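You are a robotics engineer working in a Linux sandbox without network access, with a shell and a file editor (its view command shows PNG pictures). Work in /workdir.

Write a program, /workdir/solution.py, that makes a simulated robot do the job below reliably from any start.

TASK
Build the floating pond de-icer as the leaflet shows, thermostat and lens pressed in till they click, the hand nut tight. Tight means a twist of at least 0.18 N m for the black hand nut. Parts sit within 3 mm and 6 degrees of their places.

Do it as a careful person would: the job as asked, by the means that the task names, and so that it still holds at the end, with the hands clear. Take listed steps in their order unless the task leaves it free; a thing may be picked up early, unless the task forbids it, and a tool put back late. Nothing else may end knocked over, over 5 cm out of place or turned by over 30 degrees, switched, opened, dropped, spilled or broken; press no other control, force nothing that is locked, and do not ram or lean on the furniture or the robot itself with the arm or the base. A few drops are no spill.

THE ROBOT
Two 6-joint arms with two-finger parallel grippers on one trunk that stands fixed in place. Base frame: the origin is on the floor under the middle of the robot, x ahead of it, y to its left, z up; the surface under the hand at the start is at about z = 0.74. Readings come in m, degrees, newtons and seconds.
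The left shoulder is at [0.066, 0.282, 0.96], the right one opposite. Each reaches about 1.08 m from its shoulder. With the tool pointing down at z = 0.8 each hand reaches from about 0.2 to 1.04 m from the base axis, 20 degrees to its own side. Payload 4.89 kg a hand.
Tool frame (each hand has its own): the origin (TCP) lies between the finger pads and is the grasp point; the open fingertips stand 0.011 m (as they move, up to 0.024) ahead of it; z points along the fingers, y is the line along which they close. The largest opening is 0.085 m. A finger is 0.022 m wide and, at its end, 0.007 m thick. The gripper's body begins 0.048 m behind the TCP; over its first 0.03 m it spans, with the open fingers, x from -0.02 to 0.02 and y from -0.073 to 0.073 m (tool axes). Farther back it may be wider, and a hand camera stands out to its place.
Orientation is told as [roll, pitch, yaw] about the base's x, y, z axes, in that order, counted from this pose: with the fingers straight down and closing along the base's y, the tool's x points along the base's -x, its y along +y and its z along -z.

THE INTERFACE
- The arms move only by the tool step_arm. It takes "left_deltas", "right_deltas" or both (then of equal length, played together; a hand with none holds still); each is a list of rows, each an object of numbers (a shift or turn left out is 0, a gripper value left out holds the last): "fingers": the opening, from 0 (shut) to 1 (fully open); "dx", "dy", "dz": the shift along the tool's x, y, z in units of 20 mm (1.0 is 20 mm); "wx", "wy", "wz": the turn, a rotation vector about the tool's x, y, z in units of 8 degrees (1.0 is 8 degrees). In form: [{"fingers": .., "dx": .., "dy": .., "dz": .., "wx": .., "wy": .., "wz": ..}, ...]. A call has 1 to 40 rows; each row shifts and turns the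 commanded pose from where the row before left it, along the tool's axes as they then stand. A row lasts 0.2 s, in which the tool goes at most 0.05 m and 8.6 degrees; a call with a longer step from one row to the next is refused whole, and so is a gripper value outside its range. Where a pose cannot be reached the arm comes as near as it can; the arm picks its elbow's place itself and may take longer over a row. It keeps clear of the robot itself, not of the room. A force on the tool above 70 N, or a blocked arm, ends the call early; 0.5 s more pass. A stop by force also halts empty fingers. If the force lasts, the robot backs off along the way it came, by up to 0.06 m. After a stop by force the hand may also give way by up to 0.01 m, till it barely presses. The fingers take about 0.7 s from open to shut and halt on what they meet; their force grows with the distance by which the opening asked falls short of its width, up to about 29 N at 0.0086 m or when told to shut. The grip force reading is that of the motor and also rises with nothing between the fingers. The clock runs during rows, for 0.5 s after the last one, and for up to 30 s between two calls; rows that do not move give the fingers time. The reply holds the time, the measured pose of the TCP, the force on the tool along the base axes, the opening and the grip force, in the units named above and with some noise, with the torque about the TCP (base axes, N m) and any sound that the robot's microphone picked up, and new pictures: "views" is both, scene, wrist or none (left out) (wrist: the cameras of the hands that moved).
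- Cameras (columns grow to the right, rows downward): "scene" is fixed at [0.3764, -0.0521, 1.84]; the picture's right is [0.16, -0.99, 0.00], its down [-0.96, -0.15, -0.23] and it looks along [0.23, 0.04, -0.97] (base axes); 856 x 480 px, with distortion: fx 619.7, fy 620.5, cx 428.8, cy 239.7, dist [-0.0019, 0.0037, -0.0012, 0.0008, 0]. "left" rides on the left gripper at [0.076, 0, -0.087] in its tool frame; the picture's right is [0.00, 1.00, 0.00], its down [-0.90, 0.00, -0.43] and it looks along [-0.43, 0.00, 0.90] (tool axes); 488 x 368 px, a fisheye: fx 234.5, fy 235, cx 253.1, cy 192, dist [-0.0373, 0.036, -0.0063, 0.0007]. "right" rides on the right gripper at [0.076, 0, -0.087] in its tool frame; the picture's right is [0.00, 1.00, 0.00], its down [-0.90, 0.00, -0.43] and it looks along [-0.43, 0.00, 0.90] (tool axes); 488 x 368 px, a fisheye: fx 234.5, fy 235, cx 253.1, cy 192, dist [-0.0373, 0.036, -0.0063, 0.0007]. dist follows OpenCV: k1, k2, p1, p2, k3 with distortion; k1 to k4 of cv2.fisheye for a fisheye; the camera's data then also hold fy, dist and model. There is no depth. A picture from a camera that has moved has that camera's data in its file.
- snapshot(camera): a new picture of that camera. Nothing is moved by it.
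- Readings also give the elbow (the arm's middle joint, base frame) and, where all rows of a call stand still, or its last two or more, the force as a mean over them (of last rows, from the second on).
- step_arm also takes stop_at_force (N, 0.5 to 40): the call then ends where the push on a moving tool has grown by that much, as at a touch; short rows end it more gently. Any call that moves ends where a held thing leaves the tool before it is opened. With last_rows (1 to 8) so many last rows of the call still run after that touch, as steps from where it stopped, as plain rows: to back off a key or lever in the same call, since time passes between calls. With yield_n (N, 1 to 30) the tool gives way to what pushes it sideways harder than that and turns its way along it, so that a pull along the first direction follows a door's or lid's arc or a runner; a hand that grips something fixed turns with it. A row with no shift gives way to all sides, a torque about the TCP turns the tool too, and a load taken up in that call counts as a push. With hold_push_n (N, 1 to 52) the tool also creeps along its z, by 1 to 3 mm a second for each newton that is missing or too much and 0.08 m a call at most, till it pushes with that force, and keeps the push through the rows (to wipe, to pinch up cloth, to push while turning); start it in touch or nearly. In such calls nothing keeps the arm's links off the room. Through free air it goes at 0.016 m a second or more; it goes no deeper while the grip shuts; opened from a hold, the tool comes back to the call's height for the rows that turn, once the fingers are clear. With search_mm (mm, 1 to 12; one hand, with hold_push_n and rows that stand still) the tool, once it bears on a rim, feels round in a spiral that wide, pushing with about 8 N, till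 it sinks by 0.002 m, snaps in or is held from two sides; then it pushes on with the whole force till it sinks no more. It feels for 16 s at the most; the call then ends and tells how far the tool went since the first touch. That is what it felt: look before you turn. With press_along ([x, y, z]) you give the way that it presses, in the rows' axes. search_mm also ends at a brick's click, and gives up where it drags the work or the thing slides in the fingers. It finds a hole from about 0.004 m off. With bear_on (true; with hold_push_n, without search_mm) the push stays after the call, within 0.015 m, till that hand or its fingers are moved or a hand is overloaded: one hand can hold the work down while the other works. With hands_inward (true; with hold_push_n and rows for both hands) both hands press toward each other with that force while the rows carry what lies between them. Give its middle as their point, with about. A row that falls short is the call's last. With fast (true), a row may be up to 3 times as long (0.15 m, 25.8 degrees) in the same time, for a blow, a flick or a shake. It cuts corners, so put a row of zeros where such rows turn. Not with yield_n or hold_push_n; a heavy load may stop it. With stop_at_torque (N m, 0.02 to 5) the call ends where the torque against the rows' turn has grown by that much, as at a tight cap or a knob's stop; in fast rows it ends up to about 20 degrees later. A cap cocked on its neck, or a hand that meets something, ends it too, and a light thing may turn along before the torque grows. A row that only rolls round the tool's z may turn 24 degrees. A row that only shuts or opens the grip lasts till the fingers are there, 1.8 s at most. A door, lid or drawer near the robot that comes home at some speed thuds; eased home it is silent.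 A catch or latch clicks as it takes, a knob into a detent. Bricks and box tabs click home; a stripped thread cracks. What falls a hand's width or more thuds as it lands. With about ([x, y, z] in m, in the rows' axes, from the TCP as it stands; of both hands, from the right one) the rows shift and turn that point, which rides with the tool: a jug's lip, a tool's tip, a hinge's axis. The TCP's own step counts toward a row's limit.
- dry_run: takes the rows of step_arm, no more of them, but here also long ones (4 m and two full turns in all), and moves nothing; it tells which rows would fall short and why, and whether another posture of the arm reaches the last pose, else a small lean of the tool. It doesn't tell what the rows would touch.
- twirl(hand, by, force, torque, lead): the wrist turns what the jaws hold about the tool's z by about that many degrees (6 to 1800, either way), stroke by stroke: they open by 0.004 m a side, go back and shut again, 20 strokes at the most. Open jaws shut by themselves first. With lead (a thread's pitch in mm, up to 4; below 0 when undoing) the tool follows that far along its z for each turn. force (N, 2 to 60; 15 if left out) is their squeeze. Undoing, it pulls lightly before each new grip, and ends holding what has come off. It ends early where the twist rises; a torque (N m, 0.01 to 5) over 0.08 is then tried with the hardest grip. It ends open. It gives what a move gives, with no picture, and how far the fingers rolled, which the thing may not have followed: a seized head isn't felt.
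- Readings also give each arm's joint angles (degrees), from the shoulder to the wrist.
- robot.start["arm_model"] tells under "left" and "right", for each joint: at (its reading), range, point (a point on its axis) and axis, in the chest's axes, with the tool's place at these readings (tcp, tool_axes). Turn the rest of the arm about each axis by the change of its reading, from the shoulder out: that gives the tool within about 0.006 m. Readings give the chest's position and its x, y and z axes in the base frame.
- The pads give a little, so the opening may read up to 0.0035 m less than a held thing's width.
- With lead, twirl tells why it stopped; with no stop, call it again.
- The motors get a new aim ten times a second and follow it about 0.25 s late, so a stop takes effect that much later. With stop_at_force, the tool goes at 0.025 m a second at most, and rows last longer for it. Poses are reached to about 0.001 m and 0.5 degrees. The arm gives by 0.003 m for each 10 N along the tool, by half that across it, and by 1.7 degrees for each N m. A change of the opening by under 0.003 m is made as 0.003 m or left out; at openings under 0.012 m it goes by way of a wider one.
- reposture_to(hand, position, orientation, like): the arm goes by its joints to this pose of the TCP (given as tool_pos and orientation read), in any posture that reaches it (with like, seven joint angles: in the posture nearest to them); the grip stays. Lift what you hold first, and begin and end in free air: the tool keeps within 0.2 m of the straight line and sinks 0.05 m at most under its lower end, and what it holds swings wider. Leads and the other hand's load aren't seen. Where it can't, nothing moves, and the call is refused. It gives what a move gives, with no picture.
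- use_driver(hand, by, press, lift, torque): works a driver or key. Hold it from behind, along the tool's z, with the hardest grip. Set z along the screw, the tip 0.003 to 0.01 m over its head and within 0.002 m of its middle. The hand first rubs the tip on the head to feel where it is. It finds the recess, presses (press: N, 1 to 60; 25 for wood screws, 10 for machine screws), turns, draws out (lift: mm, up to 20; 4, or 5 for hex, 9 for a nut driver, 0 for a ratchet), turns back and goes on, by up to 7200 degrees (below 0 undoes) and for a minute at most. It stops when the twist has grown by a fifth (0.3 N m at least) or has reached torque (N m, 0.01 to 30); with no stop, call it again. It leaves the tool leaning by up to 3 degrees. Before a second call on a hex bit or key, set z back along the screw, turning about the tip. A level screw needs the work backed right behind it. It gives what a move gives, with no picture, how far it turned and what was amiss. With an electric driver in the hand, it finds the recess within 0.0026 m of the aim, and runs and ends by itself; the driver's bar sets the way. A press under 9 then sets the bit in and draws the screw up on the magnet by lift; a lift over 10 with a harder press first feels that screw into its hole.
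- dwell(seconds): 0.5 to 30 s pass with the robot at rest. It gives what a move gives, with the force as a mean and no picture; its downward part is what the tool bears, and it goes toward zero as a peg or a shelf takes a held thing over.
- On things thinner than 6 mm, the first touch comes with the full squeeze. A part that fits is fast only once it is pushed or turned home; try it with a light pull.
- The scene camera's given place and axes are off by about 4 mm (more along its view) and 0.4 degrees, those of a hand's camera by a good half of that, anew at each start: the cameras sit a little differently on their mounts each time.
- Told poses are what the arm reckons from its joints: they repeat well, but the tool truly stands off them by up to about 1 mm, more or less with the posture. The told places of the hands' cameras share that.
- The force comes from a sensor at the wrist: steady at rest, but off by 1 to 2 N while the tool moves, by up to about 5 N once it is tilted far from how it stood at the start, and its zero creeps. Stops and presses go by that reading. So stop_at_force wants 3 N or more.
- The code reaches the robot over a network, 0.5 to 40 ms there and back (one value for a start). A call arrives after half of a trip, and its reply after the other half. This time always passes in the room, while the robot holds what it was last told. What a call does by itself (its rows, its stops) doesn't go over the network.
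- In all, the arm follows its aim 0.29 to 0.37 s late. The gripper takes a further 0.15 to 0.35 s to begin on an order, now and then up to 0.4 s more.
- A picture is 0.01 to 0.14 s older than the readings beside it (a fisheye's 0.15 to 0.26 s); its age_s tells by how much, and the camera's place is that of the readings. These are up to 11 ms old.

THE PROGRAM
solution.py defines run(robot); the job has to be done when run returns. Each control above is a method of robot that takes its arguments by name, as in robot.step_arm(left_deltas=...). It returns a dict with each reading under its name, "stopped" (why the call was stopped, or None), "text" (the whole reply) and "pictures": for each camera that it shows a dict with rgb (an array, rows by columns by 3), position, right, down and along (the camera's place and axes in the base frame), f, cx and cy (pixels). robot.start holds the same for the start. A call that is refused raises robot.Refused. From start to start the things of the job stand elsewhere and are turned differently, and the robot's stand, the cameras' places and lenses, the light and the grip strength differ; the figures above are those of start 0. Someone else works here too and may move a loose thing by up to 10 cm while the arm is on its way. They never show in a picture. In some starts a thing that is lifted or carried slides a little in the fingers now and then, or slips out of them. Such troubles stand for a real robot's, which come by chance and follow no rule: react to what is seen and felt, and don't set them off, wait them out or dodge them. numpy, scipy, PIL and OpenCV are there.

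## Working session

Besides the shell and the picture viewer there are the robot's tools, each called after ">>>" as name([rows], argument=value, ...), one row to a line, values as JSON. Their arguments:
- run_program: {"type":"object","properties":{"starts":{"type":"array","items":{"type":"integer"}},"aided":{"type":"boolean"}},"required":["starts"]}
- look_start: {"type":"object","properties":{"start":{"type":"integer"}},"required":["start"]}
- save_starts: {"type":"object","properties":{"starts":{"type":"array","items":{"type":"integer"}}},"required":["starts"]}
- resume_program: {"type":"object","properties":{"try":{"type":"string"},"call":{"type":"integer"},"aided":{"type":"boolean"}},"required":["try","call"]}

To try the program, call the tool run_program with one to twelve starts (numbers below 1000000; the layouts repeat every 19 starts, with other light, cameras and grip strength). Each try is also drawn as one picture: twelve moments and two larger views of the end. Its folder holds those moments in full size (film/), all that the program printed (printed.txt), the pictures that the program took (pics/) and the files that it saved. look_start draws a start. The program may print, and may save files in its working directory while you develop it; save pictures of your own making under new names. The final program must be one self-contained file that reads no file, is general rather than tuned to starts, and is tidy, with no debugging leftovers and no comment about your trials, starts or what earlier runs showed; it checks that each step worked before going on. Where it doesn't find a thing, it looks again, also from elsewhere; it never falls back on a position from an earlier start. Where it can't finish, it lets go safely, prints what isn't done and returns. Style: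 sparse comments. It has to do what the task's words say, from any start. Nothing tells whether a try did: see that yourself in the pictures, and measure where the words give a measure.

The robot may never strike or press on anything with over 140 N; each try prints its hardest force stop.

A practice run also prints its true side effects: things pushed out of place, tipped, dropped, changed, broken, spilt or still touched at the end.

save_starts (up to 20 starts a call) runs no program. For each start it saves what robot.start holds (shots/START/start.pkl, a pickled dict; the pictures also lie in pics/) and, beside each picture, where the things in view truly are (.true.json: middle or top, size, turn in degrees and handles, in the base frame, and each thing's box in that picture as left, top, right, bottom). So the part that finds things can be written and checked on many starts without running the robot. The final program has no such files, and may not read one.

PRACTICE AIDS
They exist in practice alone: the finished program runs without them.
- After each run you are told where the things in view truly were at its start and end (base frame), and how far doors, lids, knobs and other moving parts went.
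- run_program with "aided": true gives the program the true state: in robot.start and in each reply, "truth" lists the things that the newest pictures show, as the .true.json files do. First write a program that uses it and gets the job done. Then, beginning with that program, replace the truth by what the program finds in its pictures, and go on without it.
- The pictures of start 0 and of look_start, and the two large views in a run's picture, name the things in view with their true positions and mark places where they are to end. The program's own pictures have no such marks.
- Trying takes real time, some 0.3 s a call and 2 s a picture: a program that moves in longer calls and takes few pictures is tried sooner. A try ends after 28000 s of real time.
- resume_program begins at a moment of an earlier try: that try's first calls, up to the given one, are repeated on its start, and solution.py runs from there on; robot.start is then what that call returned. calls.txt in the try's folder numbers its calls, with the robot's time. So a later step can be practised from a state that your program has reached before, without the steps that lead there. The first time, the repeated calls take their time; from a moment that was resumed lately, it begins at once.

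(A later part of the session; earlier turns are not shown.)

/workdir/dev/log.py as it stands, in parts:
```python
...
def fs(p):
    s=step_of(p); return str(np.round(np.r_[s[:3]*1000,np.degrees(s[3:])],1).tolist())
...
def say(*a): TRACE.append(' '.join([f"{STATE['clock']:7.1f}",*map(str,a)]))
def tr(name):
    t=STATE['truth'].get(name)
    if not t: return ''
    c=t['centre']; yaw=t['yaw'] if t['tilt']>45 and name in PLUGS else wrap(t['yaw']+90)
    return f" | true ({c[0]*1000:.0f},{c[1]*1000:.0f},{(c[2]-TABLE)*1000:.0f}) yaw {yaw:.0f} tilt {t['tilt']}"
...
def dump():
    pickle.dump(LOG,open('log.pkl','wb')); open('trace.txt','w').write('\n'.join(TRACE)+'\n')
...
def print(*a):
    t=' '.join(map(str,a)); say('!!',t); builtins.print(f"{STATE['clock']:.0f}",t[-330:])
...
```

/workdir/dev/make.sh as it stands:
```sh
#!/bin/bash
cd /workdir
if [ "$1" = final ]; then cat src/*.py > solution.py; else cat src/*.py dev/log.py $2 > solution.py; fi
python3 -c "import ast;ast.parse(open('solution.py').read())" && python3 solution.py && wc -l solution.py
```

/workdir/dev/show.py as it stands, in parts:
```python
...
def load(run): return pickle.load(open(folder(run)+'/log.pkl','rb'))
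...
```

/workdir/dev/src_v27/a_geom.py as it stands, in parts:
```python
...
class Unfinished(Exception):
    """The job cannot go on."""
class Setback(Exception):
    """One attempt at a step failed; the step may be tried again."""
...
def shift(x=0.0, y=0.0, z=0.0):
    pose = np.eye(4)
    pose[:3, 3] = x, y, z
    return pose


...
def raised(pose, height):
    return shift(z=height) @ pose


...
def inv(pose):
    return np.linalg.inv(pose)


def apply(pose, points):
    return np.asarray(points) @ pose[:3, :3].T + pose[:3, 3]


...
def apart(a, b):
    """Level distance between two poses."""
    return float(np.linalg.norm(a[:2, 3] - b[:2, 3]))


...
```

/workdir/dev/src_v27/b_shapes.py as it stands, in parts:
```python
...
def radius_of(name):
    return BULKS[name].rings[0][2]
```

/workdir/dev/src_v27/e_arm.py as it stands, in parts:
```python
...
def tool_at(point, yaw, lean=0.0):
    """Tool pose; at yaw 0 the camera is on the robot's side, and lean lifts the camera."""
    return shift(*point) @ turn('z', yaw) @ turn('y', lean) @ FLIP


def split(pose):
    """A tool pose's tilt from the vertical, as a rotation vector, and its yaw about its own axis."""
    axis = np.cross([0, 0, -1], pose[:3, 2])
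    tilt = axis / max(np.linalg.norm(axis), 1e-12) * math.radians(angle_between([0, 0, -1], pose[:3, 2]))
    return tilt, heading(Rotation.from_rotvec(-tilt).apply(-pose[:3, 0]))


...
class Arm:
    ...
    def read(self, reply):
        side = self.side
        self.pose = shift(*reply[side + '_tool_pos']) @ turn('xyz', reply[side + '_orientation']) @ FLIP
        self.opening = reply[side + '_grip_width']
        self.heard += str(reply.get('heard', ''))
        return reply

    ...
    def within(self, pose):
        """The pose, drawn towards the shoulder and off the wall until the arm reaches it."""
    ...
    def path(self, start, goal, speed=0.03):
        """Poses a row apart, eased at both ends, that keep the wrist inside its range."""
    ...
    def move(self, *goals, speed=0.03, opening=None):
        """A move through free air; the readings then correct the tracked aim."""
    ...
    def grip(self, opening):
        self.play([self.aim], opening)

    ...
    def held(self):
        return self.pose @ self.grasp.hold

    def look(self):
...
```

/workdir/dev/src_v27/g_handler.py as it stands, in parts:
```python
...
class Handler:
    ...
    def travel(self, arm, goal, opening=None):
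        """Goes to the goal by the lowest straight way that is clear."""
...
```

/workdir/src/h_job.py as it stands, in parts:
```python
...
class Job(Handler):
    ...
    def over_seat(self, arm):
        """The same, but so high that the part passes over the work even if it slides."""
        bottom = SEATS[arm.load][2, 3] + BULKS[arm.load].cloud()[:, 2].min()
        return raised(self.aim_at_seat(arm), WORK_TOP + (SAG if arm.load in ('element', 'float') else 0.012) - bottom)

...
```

```bash
cd /workdir && python3 - <<'EOF'
import glob,os,re
for d in sorted(glob.glob('runs/0*')):
    r=int(d.split('/')[1][:3])
    if r<12 or r==27: continue
    f=d+'/trace.txt' if os.path.exists(d+'/trace.txt') else d+'/printed.txt'
    if not os.path.exists(f): continue
    L=open(f).read().split('\n'); pick=None; ctx=''
    for l in L:
        w=l.split()
        if len(w)>2 and w[1]=='picked': pick=float(w[0]); ctx='picked'
        elif len(w)>2 and w[1] in('bring','line_up','put','release','lowered','move_work','centre_float'): ctx=w[1]
        if '!!' in l and ('slipped' in l or 'slid' in l or 'left the' in l):
            try: print(d[5:],ctx,'%.1f s after pick'%(float(w[0])-pick),' '.join(w[4:]))
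            except Exception as e: print(d,l)
EOF
```

```text
015_start50 put 1.5 s after pick the right arm stopped: stopped in row 5 (right hand): the held thing left the tool; the commanded pose is now the measured one.
015_start50 picked 1.3 s after pick the right arm stopped: stopped in row 4 (right hand): the held thing left the tool; the commanded pose is now the measured one.
015_start51 put 5.6 s after pick the left arm stopped: stopped in row 25 (left hand): the held thing left the tool; the commanded pose is now the measured one.
015_start52 picked 3.7 s after pick the right arm stopped: stopped in row 16 (right hand): the held thing left the tool; the commanded pose is now the measured one.
015_start53 picked 3.2 s after pick the right arm stopped: stopped in row 13 (right hand): the held thing left the tool; the commanded pose is now the measured one.
015_start53 picked 2.6 s after pick the right arm stopped: stopped in row 11 (right hand): the held thing left the tool; the commanded pose is now the measured one.
015_start53 picked 1.8 s after pick the right arm stopped: stopped in row 7 (right hand): the held thing left the tool; the commanded pose is now the measured one.
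015_start55 picked 1.5 s after pick the left arm stopped: stopped in row 6 (left hand): the held thing left the tool; the commanded pose is now the measured one.
015_start56 put 1.7 s after pick the right arm stopped: stopped in row 6 (right hand): the held thing left the tool; the commanded pose is now the measured one.
015_start56 picked 3.8 s after pick the right arm stopped: stopped in row 16 (right hand): the held thing left the tool; the commanded pose is now the measured one.
015_start56 picked 3.3 s after pick the right arm stopped: stopped in row 14 (right hand): the held thing left the tool; the commanded pose is now the measured one.
015_start56 put 2.5 s after pick the right arm stopped: stopped in row 10 (right hand): the held thing left the tool; the commanded pose is now the measured one.
015_start56 put 88.5 s after pick the right arm stopped: stopped in row 22 (right hand): the held thing left the tool; the commanded pose is now the measured one.
015_start56 picked 3.4 s after pick the right arm stopped: stopped in row 15 (right hand): the held thing left the tool; the commanded pose is now the measured one.
015_start56 put 86.0 s after pick the right arm stopped: stopped in row 15 (right hand): the held thing left the tool; the commanded pose is now the measured one.
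016_start52 put 2.4 s after pick the thermostat has slipped out of the fingers.
017_start52 line_up 6.5 s after pick the element has slipped out of the fingers.
017_start52 lowered 24.9 s after pick the element has slid in the fingers.
017_start52 put 7.4 s after pick the thermostat has slipped out of the fingers.
017_start52 centre_float 53.3 s after pick the cover has slipped out of the fingers.
017_start53 put 6.1 s after pick the thermostat has slipped out of the fingers.
017_start56 bring 4.1 s after pick the nut has slid in the fingers.
017_start58 bring 2.2 s after pick the float has slid in the fingers.
018_start53 bring 2.7 s after pick the float has slid in the fingers.
018_start53 bring 4.8 s after pick the nut has slipped out of the fingers.
018_start60 bring 4.2 s after pick the element has slipped out of the fingers.
018_start60 line_up 5.4 s after pick the element has slipped out of the fingers.
018_start60 bring 1.6 s after pick the element has slipped out of the fingers.
018_start60 bring 2.0 s after pick the cover has slipped out of the fingers.
018_start60 line_up 7.6 s after pick the nut has slid in the fingers.
018_start60 line_up 4.7 s after pick the nut has slipped out of the fingers.
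018_start61 line_up 20.0 s after pick the float has slid in the fingers.
018_start61 bring 1.7 s after pick the cover has slipped out of the fingers.
018_start61 put 1.6 s after pick the lens has slipped out of the fingers.
018_start62 bring 4.3 s after pick the element has slipped out of the fingers.
018_start68 bring 1.6 s after pick the element has slipped out of the fingers.
018_start68 release 51.0 s after pick the nut has slipped out of the fingers.
022_start63 line_up 6.7 s after pick the nut has slid in the fingers.
022_start63 line_up 7.4 s after pick the nut has slid in the fingers.
022_start63 line_up 7.4 s after pick the nut has slid in the fingers.
023_start53 bring 1.5 s after pick the cover has slipped out of the fingers.
023_start53 bring 29.8 s after pick the cover has slipped out of the fingers.
023_start53 bring 1.9 s after pick the nut has slipped out of the fingers.
023_start53 put 6.0 s after pick the lens has slipped out of the fingers.
023_start72 bring 2.6 s after pick the float has slid in the fingers.
023_start73 line_up 11.6 s after pick the cover has slipped out of the fingers.
023_start73 bring 2.2 s after pick the lens has slipped out of the fingers.
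023_start73 line_up 4.5 s after pick the lens has slipped out of the fingers.
023_start73 bring 2.0 s after pick the lens has slipped out of the fingers.
023_start74 release 57.9 s after pick the thermostat has slipped out of the fingers.
023_start76 line_up 6.9 s after pick the nut has slipped out of the fingers.
023_start77 bring 4.2 s after pick the element has slipped out of the fingers.
023_start77 bring 1.7 s after pick the thermostat has slipped out of the fingers.
023_start77 bring 2.6 s after pick the thermostat has slipped out of the fingers.
023_start77 bring 2.6 s after pick the nut has slipped out of the fingers.
023_start77 line_up 5.4 s after pick the nut has slipped out of the fingers.
023_start81 line_up 7.7 s after pick the element has slipped out of the fingers.
025_start112 put 3.9 s after pick the thermostat has slipped out of the fingers.
025_start114 line_up 7.5 s after pick the float has slid in the fingers.
025_start116 lowered 29.3 s after pick the element has slid in the fingers.
025_start118 bring 4.9 s after pick the element has slid in the fingers.
025_start118 put 7.8 s after pick the element has slipped out of the fingers.
025_start118 line_up 4.9 s after pick the thermostat has slipped out of the fingers.
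025_start118 bring 1.4 s after pick the cover has slipped out of the fingers.
025_start119 line_up 5.4 s after pick the thermostat has slipped out of the fingers.
025_start119 put 4.2 s after pick the thermostat has slipped out of the fingers.
025_start119 line_up 5.7 s after pick the thermostat has slipped out of the fingers.
025_start119 line_up 7.2 s after pick the float has slid in the fingers.
025_start119 put 14.7 s after pick the float has slipped out of the fingers.
025_start119 bring 5.1 s after pick the cover has slipped out of the fingers.
025_start123 line_up 6.4 s after pick the nut has slipped out of the fingers.
026_start85 put 3.6 s after pick the guard has slipped out of the fingers.
026_start85 put 4.5 s after pick the work has slipped out of the fingers.
028_start128 put 1.8 s after pick the thermostat has slipped out of the fingers.
```

```bash
cd /workdir && for d in 017_start52 018_start60 023_start73 023_start81; do echo == $d; grep -n -A9 -B4 "\(element\|cover\) has slipped" runs/$d/trace.txt | grep -A12 "line_up" | cut -c1-200 | head -24; done
```

```text
== 017_start52
42-  137.8 line_up #65 right guard
43-  140.0    >> #66 right {} r9 the held thing left the tool; the commanded pose is now the measured one [] z 177.3 F [0.8, 0.0, 1.1] Tz -0.02 w 0.0
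44:  140.0 !! Trying again: the element has slipped out of the fingers.
45-  140.0 recover #66
46-  140.0 mount #66 element
47-  140.0 find_work #66 right guard
48-  143.5   v25 fit guard (520.7,102.5,0.0) yaw -0.5 tilt 0.0 m 0.70 moved 1.1  | true (521,102,50) yaw -1 tilt 0
49-  143.5 glance #68 element
50-  163.4   v27 fit element (592.3,-5.6,0.0) yaw -5.3 tilt 0.0 m 0.92 moved 0.8  | true (592,-6,34) yaw -5 tilt 0
51-  163.4 pick #74 right element 
52-  166.3   v28 fit element (592.3,-5.6,0.0) yaw -5.2 tilt 0.0 m 0.85 moved 0.1  | true (592,-6,34) yaw -5 tilt 0
53-  170.6   v29 fit element (592.1,-5.8,0.0) yaw -5.1 tilt 0.0 m 0.68 moved 0.3  | true (592,-6,34) yaw -5 tilt 0
--
== 018_start60
46-  148.7 line_up #70 right guard
47-  150.2    >> #71 right {} r4 the held thing left the tool; the commanded pose is now the measured one [] z 126.5 F [0.1, -0.2, -0.2] Tz -0.01 w 0.0
48:  150.2 !! Trying again: the element has slipped out of the fingers.
49-  150.2 recover #71
50-  152.5 mount #72 element
51-  152.5 find_work #72 right guard
52-  156.5   v25 fit guard (560.2,1.2,-0.0) yaw -1.1 tilt 0.0 m 0.68 moved 0.2  | true (560,0,50) yaw -1 tilt 0
53-  156.5 glance #74 element
54-  163.1   v27 fit element (611.8,-181.9,-0.0) yaw -0.2 tilt 0.0 m 0.93 moved 0.9  | true (611,-183,34) yaw 0 tilt 0
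55-  163.1 pick #78 right element 
56-  166.0   v28 fit element (611.7,-182.0,0.0) yaw -0.4 tilt 0.0 m 0.86 moved 0.1  | true (611,-183,34) yaw 0 tilt 0
57-  170.3   v29 fit element (611.7,-182.2,0.0) yaw -0.2 tilt 0.0 m 0.74 moved 0.2  | true (611,-183,34) yaw 0 tilt 0
58-  175.0   picked (643.9,-182.6,87.5) yaw -0.3 tilt 0.2 w 0.018
== 023_start73
129-  388.3 line_up #179 right element
130-  391.6    >> #180 right {} r12 the held thing left the tool; the commanded pose is now the measured one ['heard: thud'] z 170.2 F [-0.8, -0.4, 0.5] Tz 0.0 w 0.0
131:  391.6 !! Trying again: the cover has slipped out of the fingers.
132-  391.6 recover #180
133-  391.6 mount #180 cover
134-  391.6 find_work #180 right element
135-  395.3   v56 fit element (620.7,-0.6,10.0) yaw 0.1 tilt 0.0 m 0.70 moved 1.3  | true (621,0,44) yaw 1 tilt 0
136-  395.3 glance #182 cover
137-  401.4   v58 fit cover (637.4,-187.9,0.0) yaw 1.5 tilt 0.0 m 0.92 moved 0.7  | true (637,-187,8) yaw 2 tilt 0
138-  401.4 pick #186 right cover 
139-  404.8   v59 fit cover (637.6,-187.5,0.0) yaw 1.5 tilt 0.0 m 0.87 moved 0.5  | true (637,-187,8) yaw 2 tilt 0
140-  409.2   v60 fit cover (638.0,-187.2,0.0) yaw 1.4 tilt 0.0 m 0.58 moved 0.5  | true (637,-187,8) yaw 2 tilt 0
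== 023_start81
33-  125.4 line_up #59 right guard
34-  128.4    >> #60 right {} r12 the held thing left the tool; the commanded pose is now the measured one ['heard: thud'] z 210.0 F [-0.1, 0.4, -0.2] Tz 0.0 w 0.0
35:  128.4 !! Trying again: the element has slipped out of the fingers.
36-  128.4 recover #60
37-  128.4 mount #60 element
38-  128.4 find_work #60 right guard
39-  132.3   v22 fit guard (540.1,-1.7,0.0) yaw 0.3 tilt 0.0 m 0.65 moved 0.2  | true (540,-1,50) yaw 0 tilt 0
40-  132.3 glance #62 element
41-  138.7   v24 fit element (562.9,-162.2,0.0) yaw -0.1 tilt 0.0 m 0.87 moved 1.0  | true (562,-162,34) yaw -1 tilt 0
42-  138.7 pick #66 right element 
43-  141.7   v25 fit element (562.9,-161.8,0.0) yaw -0.3 tilt 0.0 m 0.83 moved 0.3  | true (562,-162,34) yaw -1 tilt 0
44-  145.9   v26 fit element (562.9,-161.9,0.0) yaw -0.3 tilt 0.0 m 0.77 moved 0.1  | true (562,-162,34) yaw -1 tilt 0
```

```bash
cd /workdir && cat > dev/h_big.py <<'EOF'

# ======== practice hook: lets a big part go over the work ========
_lu=Job.line_up; DROPS=collections.Counter(); PLAN={}
def line_up(self,arm,part):
    name=arm.load
    if 'rng' not in PLAN: PLAN['rng']=np.random.default_rng(int(abs(self.bench.work[0,3])*1e7+STATE['clock']*10))
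    rng=PLAN['rng']
    if name in BIGS and DROPS[name]<TIMES:
        DROPS[name]+=1
        aside = shift(-0.075, 1.7 * arm.grasp.hold[1, 3] * (arm.load == 'float'))
        a,b,c=raised(arm.aim,self.over_seat(arm)[2,3]-arm.aim[2,3]),arm.within(self.over_seat(arm)@aside),self.over_seat(arm)
        way=[p for p in arm.path(a,b,0.005)+arm.path(b,c,0.005) if apart(p@arm.grasp.hold,self.bench.work)<radius_of(name)+0.06]
        p=way[rng.integers(len(way))]
        self.travel(arm,p)
        say('DROP',name,fs(inv(self.bench.work)@arm.held()))
        arm.grip(0.085); arm.grip(0.085)
        arm.move(raised(arm.aim,0.05))
        w=self.bench.work; load,arm.load=arm.load,None; back=arm.aim
        for x,y,yaw in ((0.03,0,0),(0.03,0.05,-70),(0.03,-0.05,70)):
            arm.move(arm.within(tool_at(w[:3,3]+(x,y,0.21),yaw))); v=arm.look()
            t=STATE['truth'].get(name); g=STATE['truth'].get('guard')
            say(f'  v{v.index} dropped',tr(name),tr('guard'))
        if t: builtins.print('DROPPED',name,'from',np.round(apply(inv(w),(p@arm.grasp.hold)[:3,3])*1000),'to',np.round(apply(inv(w),t['centre'])*1000),'tilt',t['tilt'],'view',v.index)
        arm.move(back); arm.load=load
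        raise Setback('TEST drop')
    return _lu(self,arm,part)
Job.line_up=line_up
_inst=Job.install
def install(self,name):
    if name==STOP: raise Unfinished('TEST end')
    return _inst(self,name)
Job.install=install
BIGS=('element','float','cover'); TIMES=1; STOP='nut'
EOF
dev/make.sh log dev/h_big.py; python3 - <<'EOF'
import pickle
L=pickle.load(open('/workdir/runs/028_start124/log.pkl','rb')); print(L[10][1]['truth'])
EOF
```

```text
1944 solution.py
{'guard': {'name': 'slotted heater guard', 'centre': [0.593, 0.016, 0.79], 'size': [0.146, 0.146, 0.101], 'yaw': 91.0, 'tilt': 0, 'foot_top_z': [0.74, 0.841]}, 'element': {'name': 'heating element', 'centre': [0.545, -0.173, 0.774], 'size': [0.111, 0.111, 0.071], 'yaw': -86.0, 'tilt': 0, 'foot_top_z': [0.739, 0.81]}, 'float': {'name': 'ring float', 'centre': [0.529, 0.214, 0.759], 'size': [0.176, 0.176, 0.038], 'yaw': -83.0, 'tilt': 0, 'foot_top_z': [0.74, 0.778]}, 'cover': {'name': 'teal cover', 'centre': [0.717, -0.246, 0.748], 'size': [0.116, 0.116, 0.017], 'yaw': -97.0, 'tilt': 0, 'foot_top_z': [0.74, 0.757]}, 'thermostat': {'name': 'red thermostat', 'centre': [0.754, -0.016, 0.748], 'size': [0.016, 0.016, 0.025], 'yaw': -180.0, 'tilt': 90, 'foot_top_z': [0.74, 0.756]}, 'nut': {'name': 'black hand nut', 'centre': [0.661, -0.367, 0.749], 'size': [0.034, 0.034, 0.019], 'yaw': -106.0, 'tilt': 0, 'foot_top_z': [0.74, 0.759]}, 'lens': {'name': 'amber lens', 'centre': [0.811, 0.21, 0.748], 'size': [0.016, 0.016, 0.022], 'yaw': 137.0, 'tilt': 90, 'foot_top_z': [0.74, 0.756]}}
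```

>>> run_program(starts=[130,131,132,133,134,135,136,137], aided=true)

```text
start 130: the program ran to its end; ended at 522 s after 184 calls; force stops 0; side effects: none; picture: runs/029_start130/film.png
truly, at the start (base frame, m): slotted heater guard middle [0.623, -0.041, 0.79], turned -135.0 degrees; heating element middle [0.433, -0.027, 0.774], turned -95.0 degrees; ring float middle [0.508, 0.216, 0.759], turned -68.0 degrees; teal cover middle [0.745, -0.346, 0.748], turned 41.0 degrees; red thermostat middle [0.604, -0.192, 0.748], turned 25.0 degrees; black hand nut middle [0.528, -0.382, 0.749], turned 76.0 degrees; amber lens middle [0.75, 0.324, 0.748], turned 176.0 degrees
truly, at the end (base frame, m): slotted heater guard middle [0.621, 0.0, 0.79], turned -90.0 degrees; heating element middle [0.669, 0.001, 0.818], turned -89.0 degrees; ring float middle [0.508, 0.216, 0.759], turned -68.0 degrees; teal cover middle [0.745, -0.346, 0.748], turned 41.0 degrees; red thermostat middle [0.604, -0.192, 0.748], turned 25.0 degrees; black hand nut middle [0.528, -0.382, 0.749], turned 76.0 degrees; amber lens middle [0.75, 0.324, 0.748], turned 176.0 degrees
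DROPPED element from [ 14.  -0. 130.] to [49.  0. 78.] tilt 70 view 23
140 Trying again: TEST drop.
177 Trying again: the element does not lie as expected.
201 Trying again: the element does not lie as expected.
225 Trying again: the element does not lie as expected.
249 Trying again: the element does not lie as expected.
274 Trying again: the element does not lie as expected.
298 Trying again: the element does not lie as expected.
322 Trying again: the element does not lie as expected.
346 Trying again: the element does not lie as expected.
370 Trying again: the element does not lie as expected.
394 Trying again: the element does not lie as expected.
419 Trying again: the element does not lie as expected.
443 Trying again: the element does not lie as expected.
467 Trying again: the element does not lie as expected.
491 Trying again: the element does not lie as expected.
515 Trying again: the element does not lie as expected.
515 Not done: element, thermostat, float, cover, nut, lens (a step keeps failing).
END 522 s, cpu 38 calls 184 views 59

start 131: the program ran to its end; ended at 510 s after 195 calls; force stops 0; side effects: none; picture: runs/029_start131/film.png
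truly, at the start (base frame, m): slotted heater guard middle [0.814, 0.098, 0.79], turned -18.0 degrees; heating element middle [0.706, -0.109, 0.774], turned -52.0 degrees; ring float middle [0.779, 0.394, 0.759], turned 114.0 degrees; teal cover middle [0.905, -0.265, 0.748], turned -175.0 degrees; red thermostat middle [0.75, -0.22, 0.748], turned -71.0 degrees; black hand nut middle [0.832, -0.162, 0.749], turned -19.0 degrees; amber lens middle [0.676, 0.072, 0.748], turned 31.0 degrees
truly, at the end (base frame, m): slotted heater guard middle [0.487, 0.001, 0.79], turned -92.0 degrees; heating element middle [0.591, 0.124, 0.753], turned 86.0 degrees; ring float middle [0.779, 0.394, 0.759], turned 114.0 degrees; teal cover middle [0.905, -0.265, 0.748], turned -175.0 degrees; red thermostat middle [0.75, -0.22, 0.748], turned -71.0 degrees; black hand nut middle [0.832, -0.162, 0.749], turned -19.0 degrees; amber lens middle [0.676, 0.072, 0.748], turned 31.0 degrees
DROPPED element from [ 37.   0. 130.] to [107.  -5.  34.] tilt 0 view 23
147 Trying again: TEST drop.
178 Trying again: the element has slipped out of the fingers.
194 Trying again: the element does not lie as expected.
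222 Trying again: the element has moved.
247 Trying again: the element does not lie as expected.
267 Trying again: the element does not lie as expected.
287 Trying again: the element does not lie as expected.
315 Trying again: the element has moved.
339 Trying again: the element does not lie as expected.
368 Trying again: the element has moved.
392 Trying again: the element does not lie as expected.
420 Trying again: the element has moved.
444 Trying again: the element does not lie as expected.
464 Trying again: the element does not lie as expected.
484 Trying again: the element does not lie as expected.
504 Trying again: the element does not lie as expected.
504 Not done: element, thermostat, float, cover, nut, lens (a step keeps failing).
END 510 s, cpu 37 calls 195 views 64

start 132: the program ran to its end; ended at 512 s after 184 calls; force stops 0; side effects: none; picture: runs/029_start132/film.png
truly, at the start (base frame, m): slotted heater guard middle [0.714, -0.105, 0.79], turned -91.0 degrees; heating element middle [0.487, -0.195, 0.774], turned 78.0 degrees; ring float middle [0.622, 0.117, 0.759], turned -64.0 degrees; teal cover middle [0.752, -0.295, 0.748], turned -113.0 degrees; red thermostat middle [0.598, -0.453, 0.748], turned 34.0 degrees; black hand nut middle [0.535, -0.453, 0.749], turned 146.0 degrees; amber lens middle [0.77, 0.195, 0.748], turned -169.0 degrees; leaflet middle [0.94, 0.022, 0.873], turned -88.0 degrees
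truly, at the end (base frame, m): slotted heater guard middle [0.419, -0.001, 0.79], turned -89.0 degrees; heating element middle [0.515, -0.036, 0.798], turned -101.0 degrees; ring float middle [0.622, 0.117, 0.759], turned -64.0 degrees; teal cover middle [0.752, -0.295, 0.748], turned -113.0 degrees; red thermostat middle [0.598, -0.453, 0.748], turned 34.0 degrees; black hand nut middle [0.535, -0.453, 0.749], turned 146.0 degrees; amber lens middle [0.77, 0.195, 0.748], turned -169.0 degrees
DROPPED element from [ 71. -42. 130.] to [ 93. -38.  58.] tilt 33 view 23
153 Trying again: TEST drop.
182 Trying again: the element does not lie as expected.
206 Trying again: the element does not lie as expected.
229 Trying again: the element does not lie as expected.
252 Trying again: the element does not lie as expected.
275 Trying again: the element does not lie as expected.
298 Trying again: the element does not lie as expected.
321 Trying again: the element does not lie as expected.
344 Trying again: the element does not lie as expected.
367 Trying again: the element does not lie as expected.
390 Trying again: the element does not lie as expected.
413 Trying again: the element does not lie as expected.
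436 Trying again: the element does not lie as expected.
459 Trying again: the element does not lie as expected.
482 Trying again: the element does not lie as expected.
506 Trying again: the element does not lie as expected.
506 Not done: element, thermostat, float, cover, nut, lens (a step keeps failing).
END 512 s, cpu 37 calls 184 views 59

start 133: the program ran to its end; ended at 645 s after 287 calls; force stops 0; side effects: none; picture: runs/029_start133/film.png
truly, at the start (base frame, m): slotted heater guard middle [0.576, -0.025, 0.79], turned 28.0 degrees; heating element middle [0.593, -0.237, 0.774], turned 156.0 degrees; ring float middle [0.636, 0.197, 0.759], turned -177.0 degrees; teal cover middle [0.878, -0.359, 0.748], turned -72.0 degrees; red thermostat middle [0.711, -0.357, 0.748], turned 24.0 degrees; black hand nut middle [0.624, -0.45, 0.749], turned 122.0 degrees; amber lens middle [0.792, 0.228, 0.748], turned 64.0 degrees
truly, at the end (base frame, m): slotted heater guard middle [0.524, -0.02, 0.79], turned -90.0 degrees; heating element middle [0.524, -0.02, 0.784], turned -90.0 degrees; ring float middle [0.615, 0.019, 0.798], turned 179.0 degrees; teal cover middle [0.878, -0.359, 0.748], turned -72.0 degrees; red thermostat middle [0.493, -0.019, 0.769], turned 120.0 degrees; black hand nut middle [0.624, -0.45, 0.749], turned 122.0 degrees; amber lens middle [0.792, 0.228, 0.748], turned 64.0 degrees
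DROPPED element from [ 30.  -0. 130.] to [128.   4.  34.] tilt 0 view 23
156 Trying again: TEST drop.
DROPPED float from [ 88.  47. 130.] to [90. 40. 58.] tilt 30 view 60
407 Trying again: TEST drop.
435 Trying again: the float does not lie as expected.
449 Trying again: the float does not lie as expected.
464 Trying again: the float does not lie as expected.
478 Trying again: the float does not lie as expected.
493 Trying again: the float does not lie as expected.
508 Trying again: the float does not lie as expected.
522 Trying again: the float does not lie as expected.
537 Trying again: the float does not lie as expected.
552 Trying again: the float does not lie as expected.
566 Trying again: the float does not lie as expected.
581 Trying again: the float does not lie as expected.
596 Trying again: the float does not lie as expected.
610 Trying again: the float does not lie as expected.
625 Trying again: the float does not lie as expected.
639 Trying again: the float does not lie as expected.
639 Not done: float, cover, nut, lens (a step keeps failing).
END 645 s, cpu 32 calls 287 views 92

start 134: the program ran to its end; ended at 757 s after 336 calls; force stops 0; side effects: none; picture: runs/029_start134/film.png
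truly, at the start (base frame, m): slotted heater guard middle [0.832, -0.05, 0.79], turned 164.0 degrees; heating element middle [0.591, -0.123, 0.774], turned 2.0 degrees; ring float middle [0.78, 0.178, 0.759], turned -76.0 degrees; teal cover middle [0.749, -0.274, 0.748], turned -147.0 degrees; red thermostat middle [0.835, -0.41, 0.748], turned -44.0 degrees; black hand nut middle [0.783, -0.403, 0.749], turned 112.0 degrees; amber lens middle [0.842, 0.323, 0.748], turned -80.0 degrees
truly, at the end (base frame, m): slotted heater guard middle [0.56, -0.039, 0.79], turned -92.0 degrees; heating element middle [0.56, -0.04, 0.784], turned -91.0 degrees; ring float middle [0.578, -0.038, 0.794], turned -62.0 degrees; teal cover middle [0.749, -0.274, 0.748], turned -147.0 degrees; black hand nut middle [0.783, -0.403, 0.749], turned 112.0 degrees; amber lens middle [0.842, 0.323, 0.748], turned -80.0 degrees
DROPPED element from [ 37.  -0. 130.] to [103. -12.  34.] tilt 0 view 23
154 Trying again: TEST drop.
DROPPED float from [  8. -12. 130.] to [17.  2. 54.] tilt 4 view 60
424 Trying again: TEST drop.
539 Trying again: the float is nowhere to be seen.
643 Trying again: the float is nowhere to be seen.
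749 Trying again: the float is nowhere to be seen.
749 Not done: float, cover, nut, lens (the float is nowhere to be seen).
END 757 s, cpu 46 calls 336 views 116

start 135: the program ran to its end; ended at 717 s after 290 calls; force stops 0; side effects: none; picture: runs/029_start135/film.png
truly, at the start (base frame, m): slotted heater guard middle [0.697, -0.023, 0.79], turned -122.0 degrees; heating element middle [0.824, -0.446, 0.774], turned -57.0 degrees; ring float middle [0.692, 0.221, 0.759], turned -67.0 degrees; teal cover middle [0.744, -0.23, 0.748], turned 98.0 degrees; red thermostat middle [0.91, -0.201, 0.748], turned 114.0 degrees; black hand nut middle [0.894, -0.038, 0.749], turned 124.0 degrees; amber lens middle [0.855, 0.037, 0.748], turned 7.0 degrees
truly, at the end (base frame, m): slotted heater guard middle [0.562, 0.001, 0.79], turned -90.0 degrees; heating element middle [0.563, 0.001, 0.784], turned -90.0 degrees; ring float middle [0.657, 0.032, 0.798], turned -68.0 degrees; teal cover middle [0.744, -0.23, 0.748], turned 98.0 degrees; red thermostat middle [0.531, 0.001, 0.769], turned -67.0 degrees; black hand nut middle [0.894, -0.038, 0.749], turned 124.0 degrees; amber lens middle [0.855, 0.037, 0.748], turned 7.0 degrees
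58 Trying again: the guard has slipped out of the fingers.
161 Trying again: the element has slipped out of the fingers.
DROPPED float from [ 93.  37. 130.] to [94. 33. 58.] tilt 30 view 56
394 Trying again: TEST drop.
415 Trying again: the float does not lie as expected.
436 Trying again: the float does not lie as expected.
457 Trying again: the float does not lie as expected.
479 Trying again: the float does not lie as expected.
500 Trying again: the float does not lie as expected.
521 Trying again: the float does not lie as expected.
542 Trying again: the float does not lie as expected.
564 Trying again: the float does not lie as expected.
585 Trying again: the float does not lie as expected.
606 Trying again: the float does not lie as expected.
627 Trying again: the float does not lie as expected.
648 Trying again: the float does not lie as expected.
669 Trying again: the float does not lie as expected.
690 Trying again: the float does not lie as expected.
711 Trying again: the float does not lie as expected.
711 Not done: float, cover, nut, lens (a step keeps failing).
END 717 s, cpu 32 calls 290 views 88

start 136: the program ran to its end; ended at 628 s after 308 calls; force stops 0; side effects: none; picture: runs/029_start136/film.png
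truly, at the start (base frame, m): slotted heater guard middle [0.743, 0.05, 0.79], turned -127.0 degrees; heating element middle [0.636, -0.238, 0.774], turned 42.0 degrees; ring float middle [0.8, 0.306, 0.759], turned 12.0 degrees; teal cover middle [0.673, -0.453, 0.748], turned -70.0 degrees; red thermostat middle [0.816, -0.204, 0.748], turned -36.0 degrees; black hand nut middle [0.778, -0.1, 0.749], turned 45.0 degrees; amber lens middle [0.875, 0.049, 0.748], turned 8.0 degrees
truly, at the end (base frame, m): slotted heater guard middle [0.52, 0.003, 0.79], turned -89.0 degrees; heating element middle [0.521, 0.003, 0.784], turned -89.0 degrees; ring float middle [0.623, -0.067, 0.779], turned 13.0 degrees; teal cover middle [0.673, -0.453, 0.748], turned -70.0 degrees; red thermostat middle [0.49, 0.002, 0.769], turned 127.0 degrees; black hand nut middle [0.778, -0.1, 0.749], turned 45.0 degrees; amber lens middle [0.875, 0.049, 0.748], turned 8.0 degrees
DROPPED element from [ 45.  -1. 130.] to [97.  3. 34.] tilt 0 view 23
142 Trying again: TEST drop.
184 Trying again: the work has moved.
DROPPED float from [ 86. -74. 130.] to [102. -72.  39.] tilt 14 view 66
467 Trying again: TEST drop.
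480 Trying again: the float does not lie as expected.
510 Trying again: the float does not lie as expected.
519 Trying again: the float does not lie as expected.
527 Trying again: the float does not lie as expected.
536 Trying again: the float does not lie as expected.
545 Trying again: the float does not lie as expected.
554 Trying again: the float does not lie as expected.
562 Trying again: the float does not lie as expected.
571 Trying again: the float does not lie as expected.
579 Trying again: the float does not lie as expected.
588 Trying again: the float does not lie as expected.
597 Trying again: the float does not lie as expected.
605 Trying again: the float does not lie as expected.
614 Trying again: the float does not lie as expected.
622 Trying again: the float does not lie as expected.
622 Not done: float, cover, nut, lens (a step keeps failing).
END 628 s, cpu 36 calls 308 views 102

start 137: the program ran to its end; ended at 1711 s after 780 calls; force stops 0; side effects: none; picture: runs/029_start137/film.png
truly, at the start (base frame, m): slotted heater guard middle [0.774, 0.047, 0.79], turned -87.0 degrees; heating element middle [0.59, -0.035, 0.774], turned 1.0 degrees; ring float middle [0.662, 0.28, 0.759], turned -78.0 degrees; teal cover middle [0.869, -0.221, 0.748], turned 158.0 degrees; red thermostat middle [0.738, -0.261, 0.748], turned -6.0 degrees; black hand nut middle [0.745, -0.088, 0.749], turned 35.0 degrees; amber lens middle [0.839, 0.395, 0.748], turned 153.0 degrees
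truly, at the end (base frame, m): slotted heater guard middle [0.493, 0.124, 0.79], turned -93.0 degrees; heating element middle [0.582, 0.072, 0.796], turned -80.0 degrees; ring float middle [0.662, 0.28, 0.759], turned -78.0 degrees; teal cover middle [0.869, -0.221, 0.748], turned 158.0 degrees; red thermostat middle [0.738, -0.261, 0.748], turned -6.0 degrees; black hand nut middle [0.745, -0.088, 0.749], turned 35.0 degrees; amber lens middle [0.839, 0.395, 0.748], turned 153.0 degrees
DROPPED element from [ 83. -59. 130.] to [ 82. -49.  56.] tilt 32 view 23
146 Trying again: TEST drop.
229 Trying again: the element does not stay in view.
335 Trying again: the element does not stay in view.
441 Trying again: the element does not stay in view.
546 Trying again: the element does not stay in view.
651 Trying again: the element does not stay in view.
756 Trying again: the element does not stay in view.
862 Trying again: the element does not stay in view.
967 Trying again: the element does not stay in view.
1072 Trying again: the element does not stay in view.
1178 Trying again: the element does not stay in view.
1284 Trying again: the element does not stay in view.
1389 Trying again: the element does not stay in view.
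1495 Trying again: the element does not stay in view.
1600 Trying again: the element does not stay in view.
1704 Trying again: the element does not stay in view.
1704 Not done: element, thermostat, float, cover, nut, lens (a step keeps failing).
END 1711 s, cpu 122 calls 780 views 335
```

```bash
cd /workdir && grep -n "true" runs/029_start131/trace.txt | sed -n 12,24p | cut -c1-200; python3 dev/ov.py 400 29:130/21,22/raw 29:131/23,32/raw 29:132/21,22/raw 29:133/58,59/raw 29:134/58,59/raw 29:136/64,65/raw 29:137/21,22/raw
```

```text
34:  133.2   v21 dropped  | true (628,-7,34) yaw 1 tilt 0  | true (487,1,50) yaw -2 tilt 0
35:  136.9   v22 dropped  | true (628,-7,34) yaw 1 tilt 0  | true (487,1,50) yaw -2 tilt 0
36:  142.9   v23 dropped  | true (628,-7,34) yaw 1 tilt 0  | true (487,1,50) yaw -2 tilt 0
41:  150.3   v24 fit guard (513.8,-1.5,0.0) yaw 63.9 tilt 0.0 m 0.15 moved 2.0  | true (487,1,50) yaw -2 tilt 0
42:  153.4   v25 fit guard (487.5,0.2,0.0) yaw -2.2 tilt 0.0 m 0.64 moved 1.1  | true (487,1,50) yaw -2 tilt 0
44:  159.5   v27 fit element (628.4,-8.2,0.0) yaw 0.8 tilt 0.0 m 0.69 moved 0.8  | true (628,-7,34) yaw 1 tilt 0
46:  162.5   v28 fit element (628.7,-8.0,0.0) yaw 1.2 tilt 0.0 m 0.78 moved 0.3  | true (628,-7,34) yaw 1 tilt 0
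47:  166.8   v29 fit element (628.8,-8.0,0.0) yaw 1.1 tilt 0.0 m 0.70 moved 0.1  | true (628,-7,34) yaw 1 tilt 0
50:  174.8   v30 hold element [0.2, -0.4, -0.0, 0.0, 0.0, 0.4] (680.0,-71.2,35.0) yaw -2.4 tilt 0.1  | true (680,-70,69) yaw -3 tilt 0
57:  181.5   v31 fit guard (487.8,0.4,0.0) yaw -1.8 tilt 0.0 m 0.64 moved 0.4  | true (487,1,50) yaw -2 tilt 0
59:  193.5   v33 fit element (591.4,111.6,-0.0) yaw 161.9 tilt 0.0 m 0.23 moved 3.5  | true (591,124,13) yaw 176 tilt 139
64:  204.5   v34 fit guard (487.6,-0.1,0.0) yaw -1.9 tilt 0.0 m 0.66 moved 0.6  | true (487,1,50) yaw -2 tilt 0
66:  213.8   v35 fit element (578.1,116.8,0.0) yaw 170.6 tilt 0.0 m 0.38 moved 0.9  | true (591,124,13) yaw 176 tilt 139
```

View /workdir/pics/a.png

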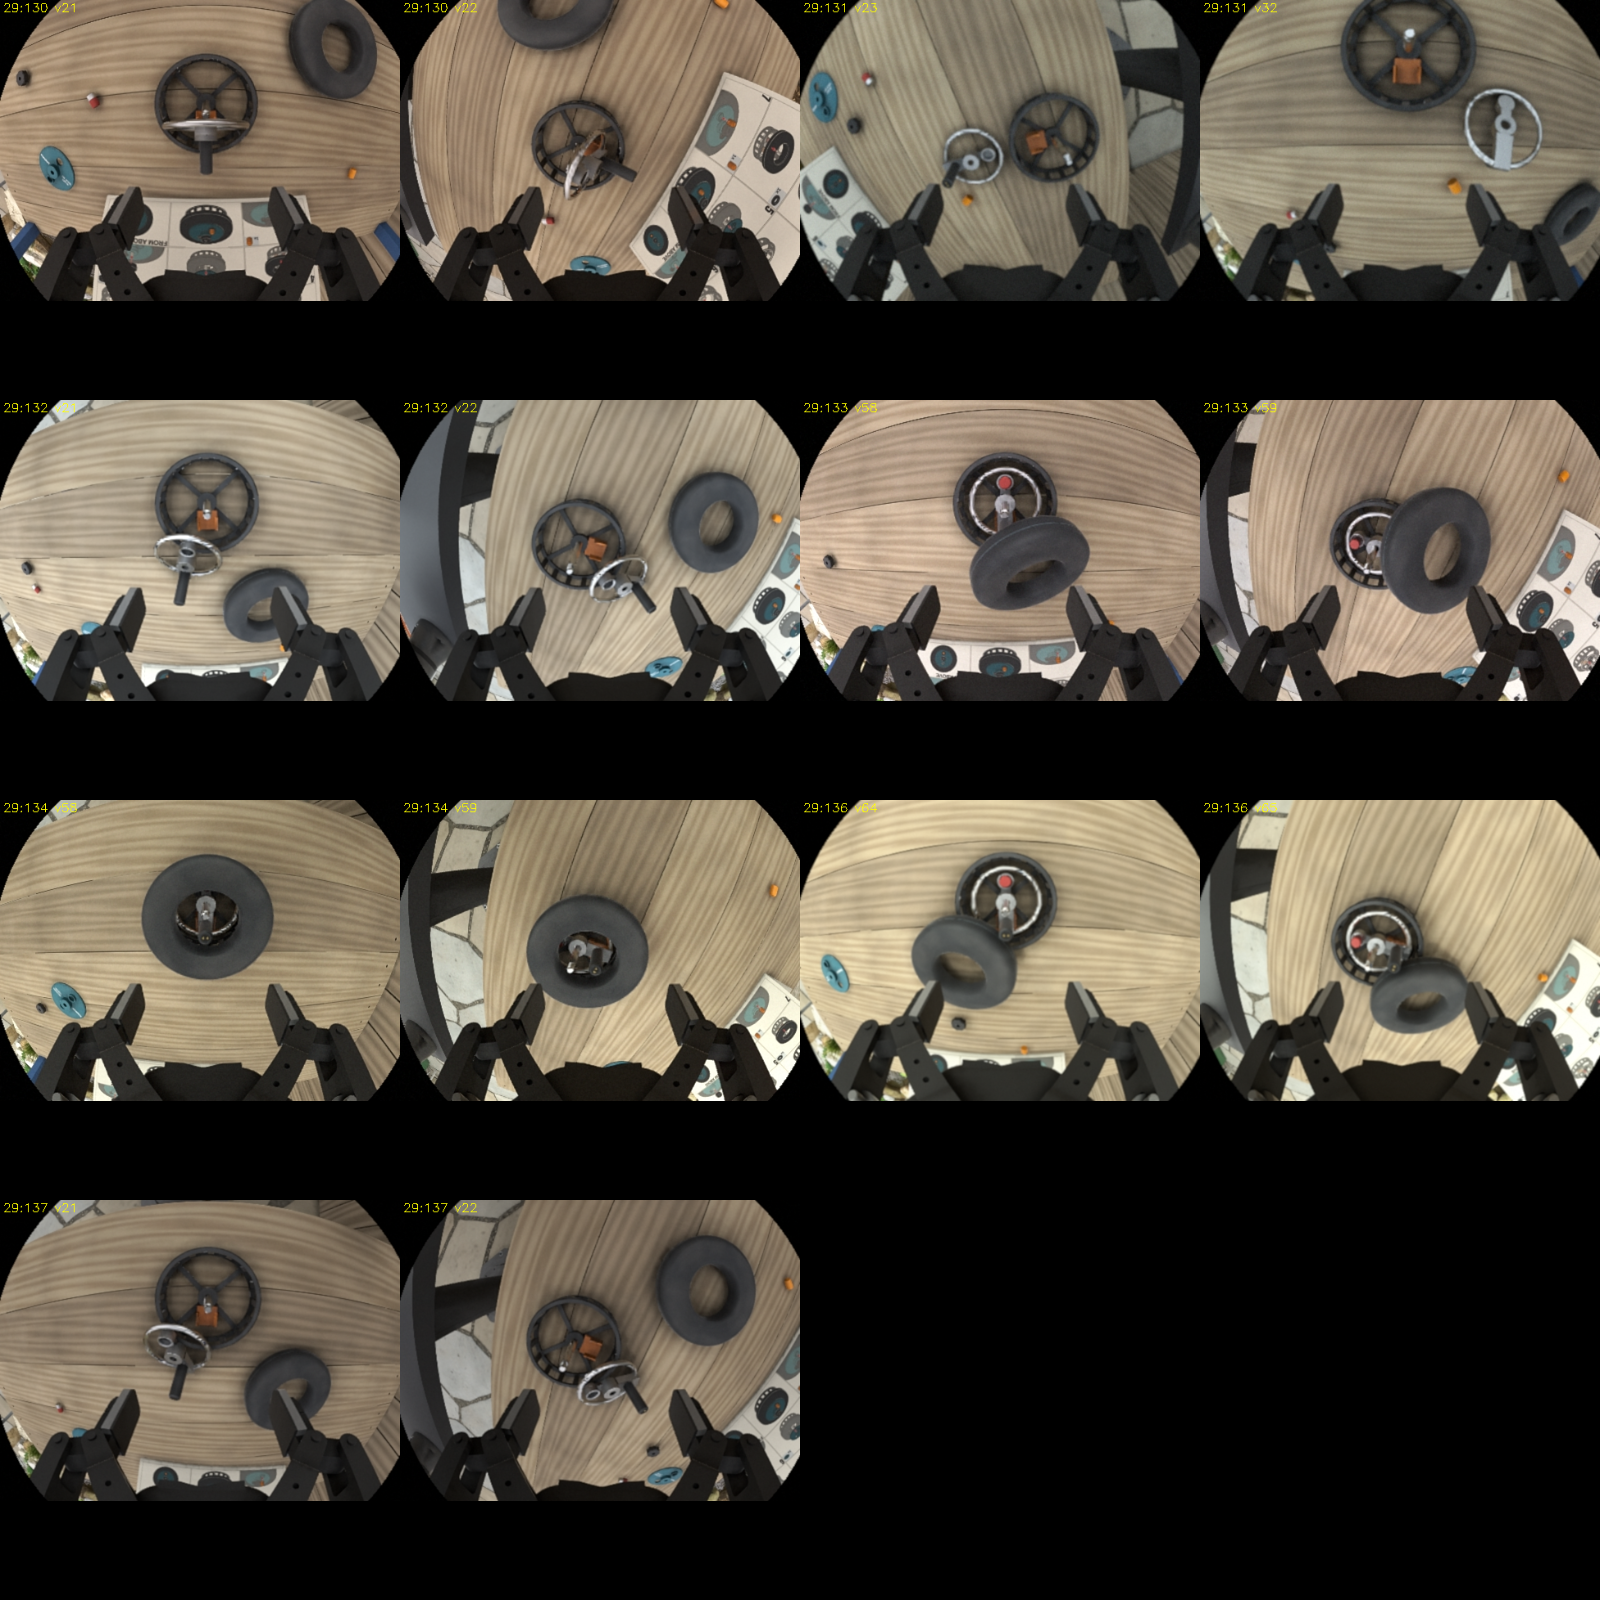

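```bash
cd /workdir && cat > dev/h_save.py <<'EOF'

# ======== practice hook: saves the state before a big part goes over the work ========
_lu=Job.line_up; SAVED={}
def line_up(self,arm,part):
    arms=[{k:(tuple(v) if k=='grasp' and v else v) for k,v in a.__dict__.items() if k!='robot'} for a in self.arms]
    SAVED[arm.load]=pickle.loads(pickle.dumps(dict(n=STATE['n'],clock=STATE['clock'],arms=arms,bench=self.bench.__dict__,hand=self.arms.index(arm),undone=self.undone)))
    pickle.dump(SAVED,open('state.pkl','wb')); builtins.print('SAVED',arm.load,STATE['n'],STATE['clock'])
    if arm.load=='cover': raise Unfinished('TEST end')
    return _lu(self,arm,part)
Job.line_up=line_up
EOF
dev/make.sh log dev/h_save.py
```

```text
1921 solution.py
```

>>> run_program(starts=[138,139,140], aided=true)

```text
start 138: the program ran to its end; ended at 405 s after 181 calls; force stops 0; side effects: none; picture: runs/030_start138/film.png
truly, at the start (base frame, m): slotted heater guard middle [0.781, -0.042, 0.79], turned -101.0 degrees; heating element middle [0.558, -0.194, 0.774], turned -1.0 degrees; ring float middle [0.688, 0.184, 0.759], turned 10.0 degrees; teal cover middle [0.752, -0.243, 0.748], turned 126.0 degrees; red thermostat middle [0.668, -0.412, 0.748], turned 59.0 degrees; black hand nut middle [0.512, -0.319, 0.749], turned -114.0 degrees; amber lens middle [0.765, 0.351, 0.748], turned 66.0 degrees
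truly, at the end (base frame, m): slotted heater guard middle [0.613, -0.038, 0.79], turned -89.0 degrees; heating element middle [0.614, -0.038, 0.784], turned -88.0 degrees; ring float middle [0.614, -0.038, 0.79], turned 12.0 degrees; teal cover middle [0.461, -0.19, 0.748], turned -88.0 degrees; red thermostat middle [0.583, -0.04, 0.769], turned -112.0 degrees; black hand nut middle [0.512, -0.319, 0.749], turned -114.0 degrees; amber lens middle [0.765, 0.351, 0.748], turned 66.0 degrees
SAVED element 61 139.5
SAVED thermostat 107 232.5
SAVED float 141 306.9
SAVED cover 175 387.9
388 Not done: cover, nut, lens (TEST end).
END 405 s, cpu 19 calls 181 views 54

start 139: the program ran to its end; ended at 462 s after 213 calls; force stops 0; side effects: none; picture: runs/030_start139/film.png
truly, at the start (base frame, m): slotted heater guard middle [0.828, 0.095, 0.79], turned -92.0 degrees; heating element middle [0.667, -0.071, 0.774], turned -115.0 degrees; ring float middle [0.766, 0.297, 0.759], turned -81.0 degrees; teal cover middle [0.838, -0.097, 0.748], turned -110.0 degrees; red thermostat middle [0.617, 0.077, 0.748], turned -88.0 degrees; black hand nut middle [0.761, -0.213, 0.749], turned 15.0 degrees; amber lens middle [0.708, 0.138, 0.748], turned -14.0 degrees
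truly, at the end (base frame, m): slotted heater guard middle [0.503, 0.002, 0.79], turned -93.0 degrees; heating element middle [0.504, 0.001, 0.784], turned -92.0 degrees; ring float middle [0.504, 0.001, 0.79], turned -94.0 degrees; teal cover middle [0.501, -0.25, 0.748], turned -94.0 degrees; red thermostat middle [0.473, 0.002, 0.769], turned -155.0 degrees; black hand nut middle [0.761, -0.213, 0.749], turned 15.0 degrees; amber lens middle [0.708, 0.138, 0.748], turned -14.0 degrees
54 Trying again: the guard has slipped out of the fingers.
SAVED element 69 140.8
SAVED thermostat 132 274.8
333 Trying again: the float has moved.
SAVED float 173 366.8
SAVED cover 207 444.2
444 Not done: cover, nut, lens (TEST end).
END 462 s, cpu 22 calls 213 views 64

start 140: the program ran to its end; ended at 515 s after 238 calls; force stops 0; side effects: none; picture: runs/030_start140/film.png
truly, at the start (base frame, m): slotted heater guard middle [0.75, 0.069, 0.79], turned -85.0 degrees; heating element middle [0.557, -0.027, 0.774], turned 12.0 degrees; ring float middle [0.597, 0.314, 0.759], turned -119.0 degrees; teal cover middle [0.773, -0.104, 0.748], turned -166.0 degrees; red thermostat middle [0.707, -0.206, 0.748], turned -11.0 degrees; black hand nut middle [0.599, -0.178, 0.749], turned 118.0 degrees; amber lens middle [0.758, 0.287, 0.748], turned -152.0 degrees; leaflet middle [0.969, 0.022, 0.873], turned -86.0 degrees
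truly, at the end (base frame, m): slotted heater guard middle [0.461, 0.139, 0.79], turned -91.0 degrees; heating element middle [0.462, 0.139, 0.784], turned -90.0 degrees; ring float middle [0.461, 0.138, 0.79], turned -149.0 degrees; teal cover middle [0.545, -0.074, 0.748], turned -82.0 degrees; red thermostat middle [0.431, 0.139, 0.769], turned 134.0 degrees; black hand nut middle [0.599, -0.178, 0.749], turned 118.0 degrees; amber lens middle [0.758, 0.287, 0.748], turned -152.0 degrees
SAVED element 57 121.9
124 Trying again: the element has slipped out of the fingers.
SAVED element 75 155.9
SAVED thermostat 139 289.0
366 Trying again: the float has slid in the fingers.
368 Trying again: the float has slipped out of the fingers.
SAVED float 193 407.6
462 Trying again: the cover has slipped out of the fingers.
SAVED cover 235 505.7
506 Not done: cover, nut, lens (TEST end).
508 Clearing away: the cover has slipped out of the fingers.
END 514 s, cpu 24 calls 238 views 72
```

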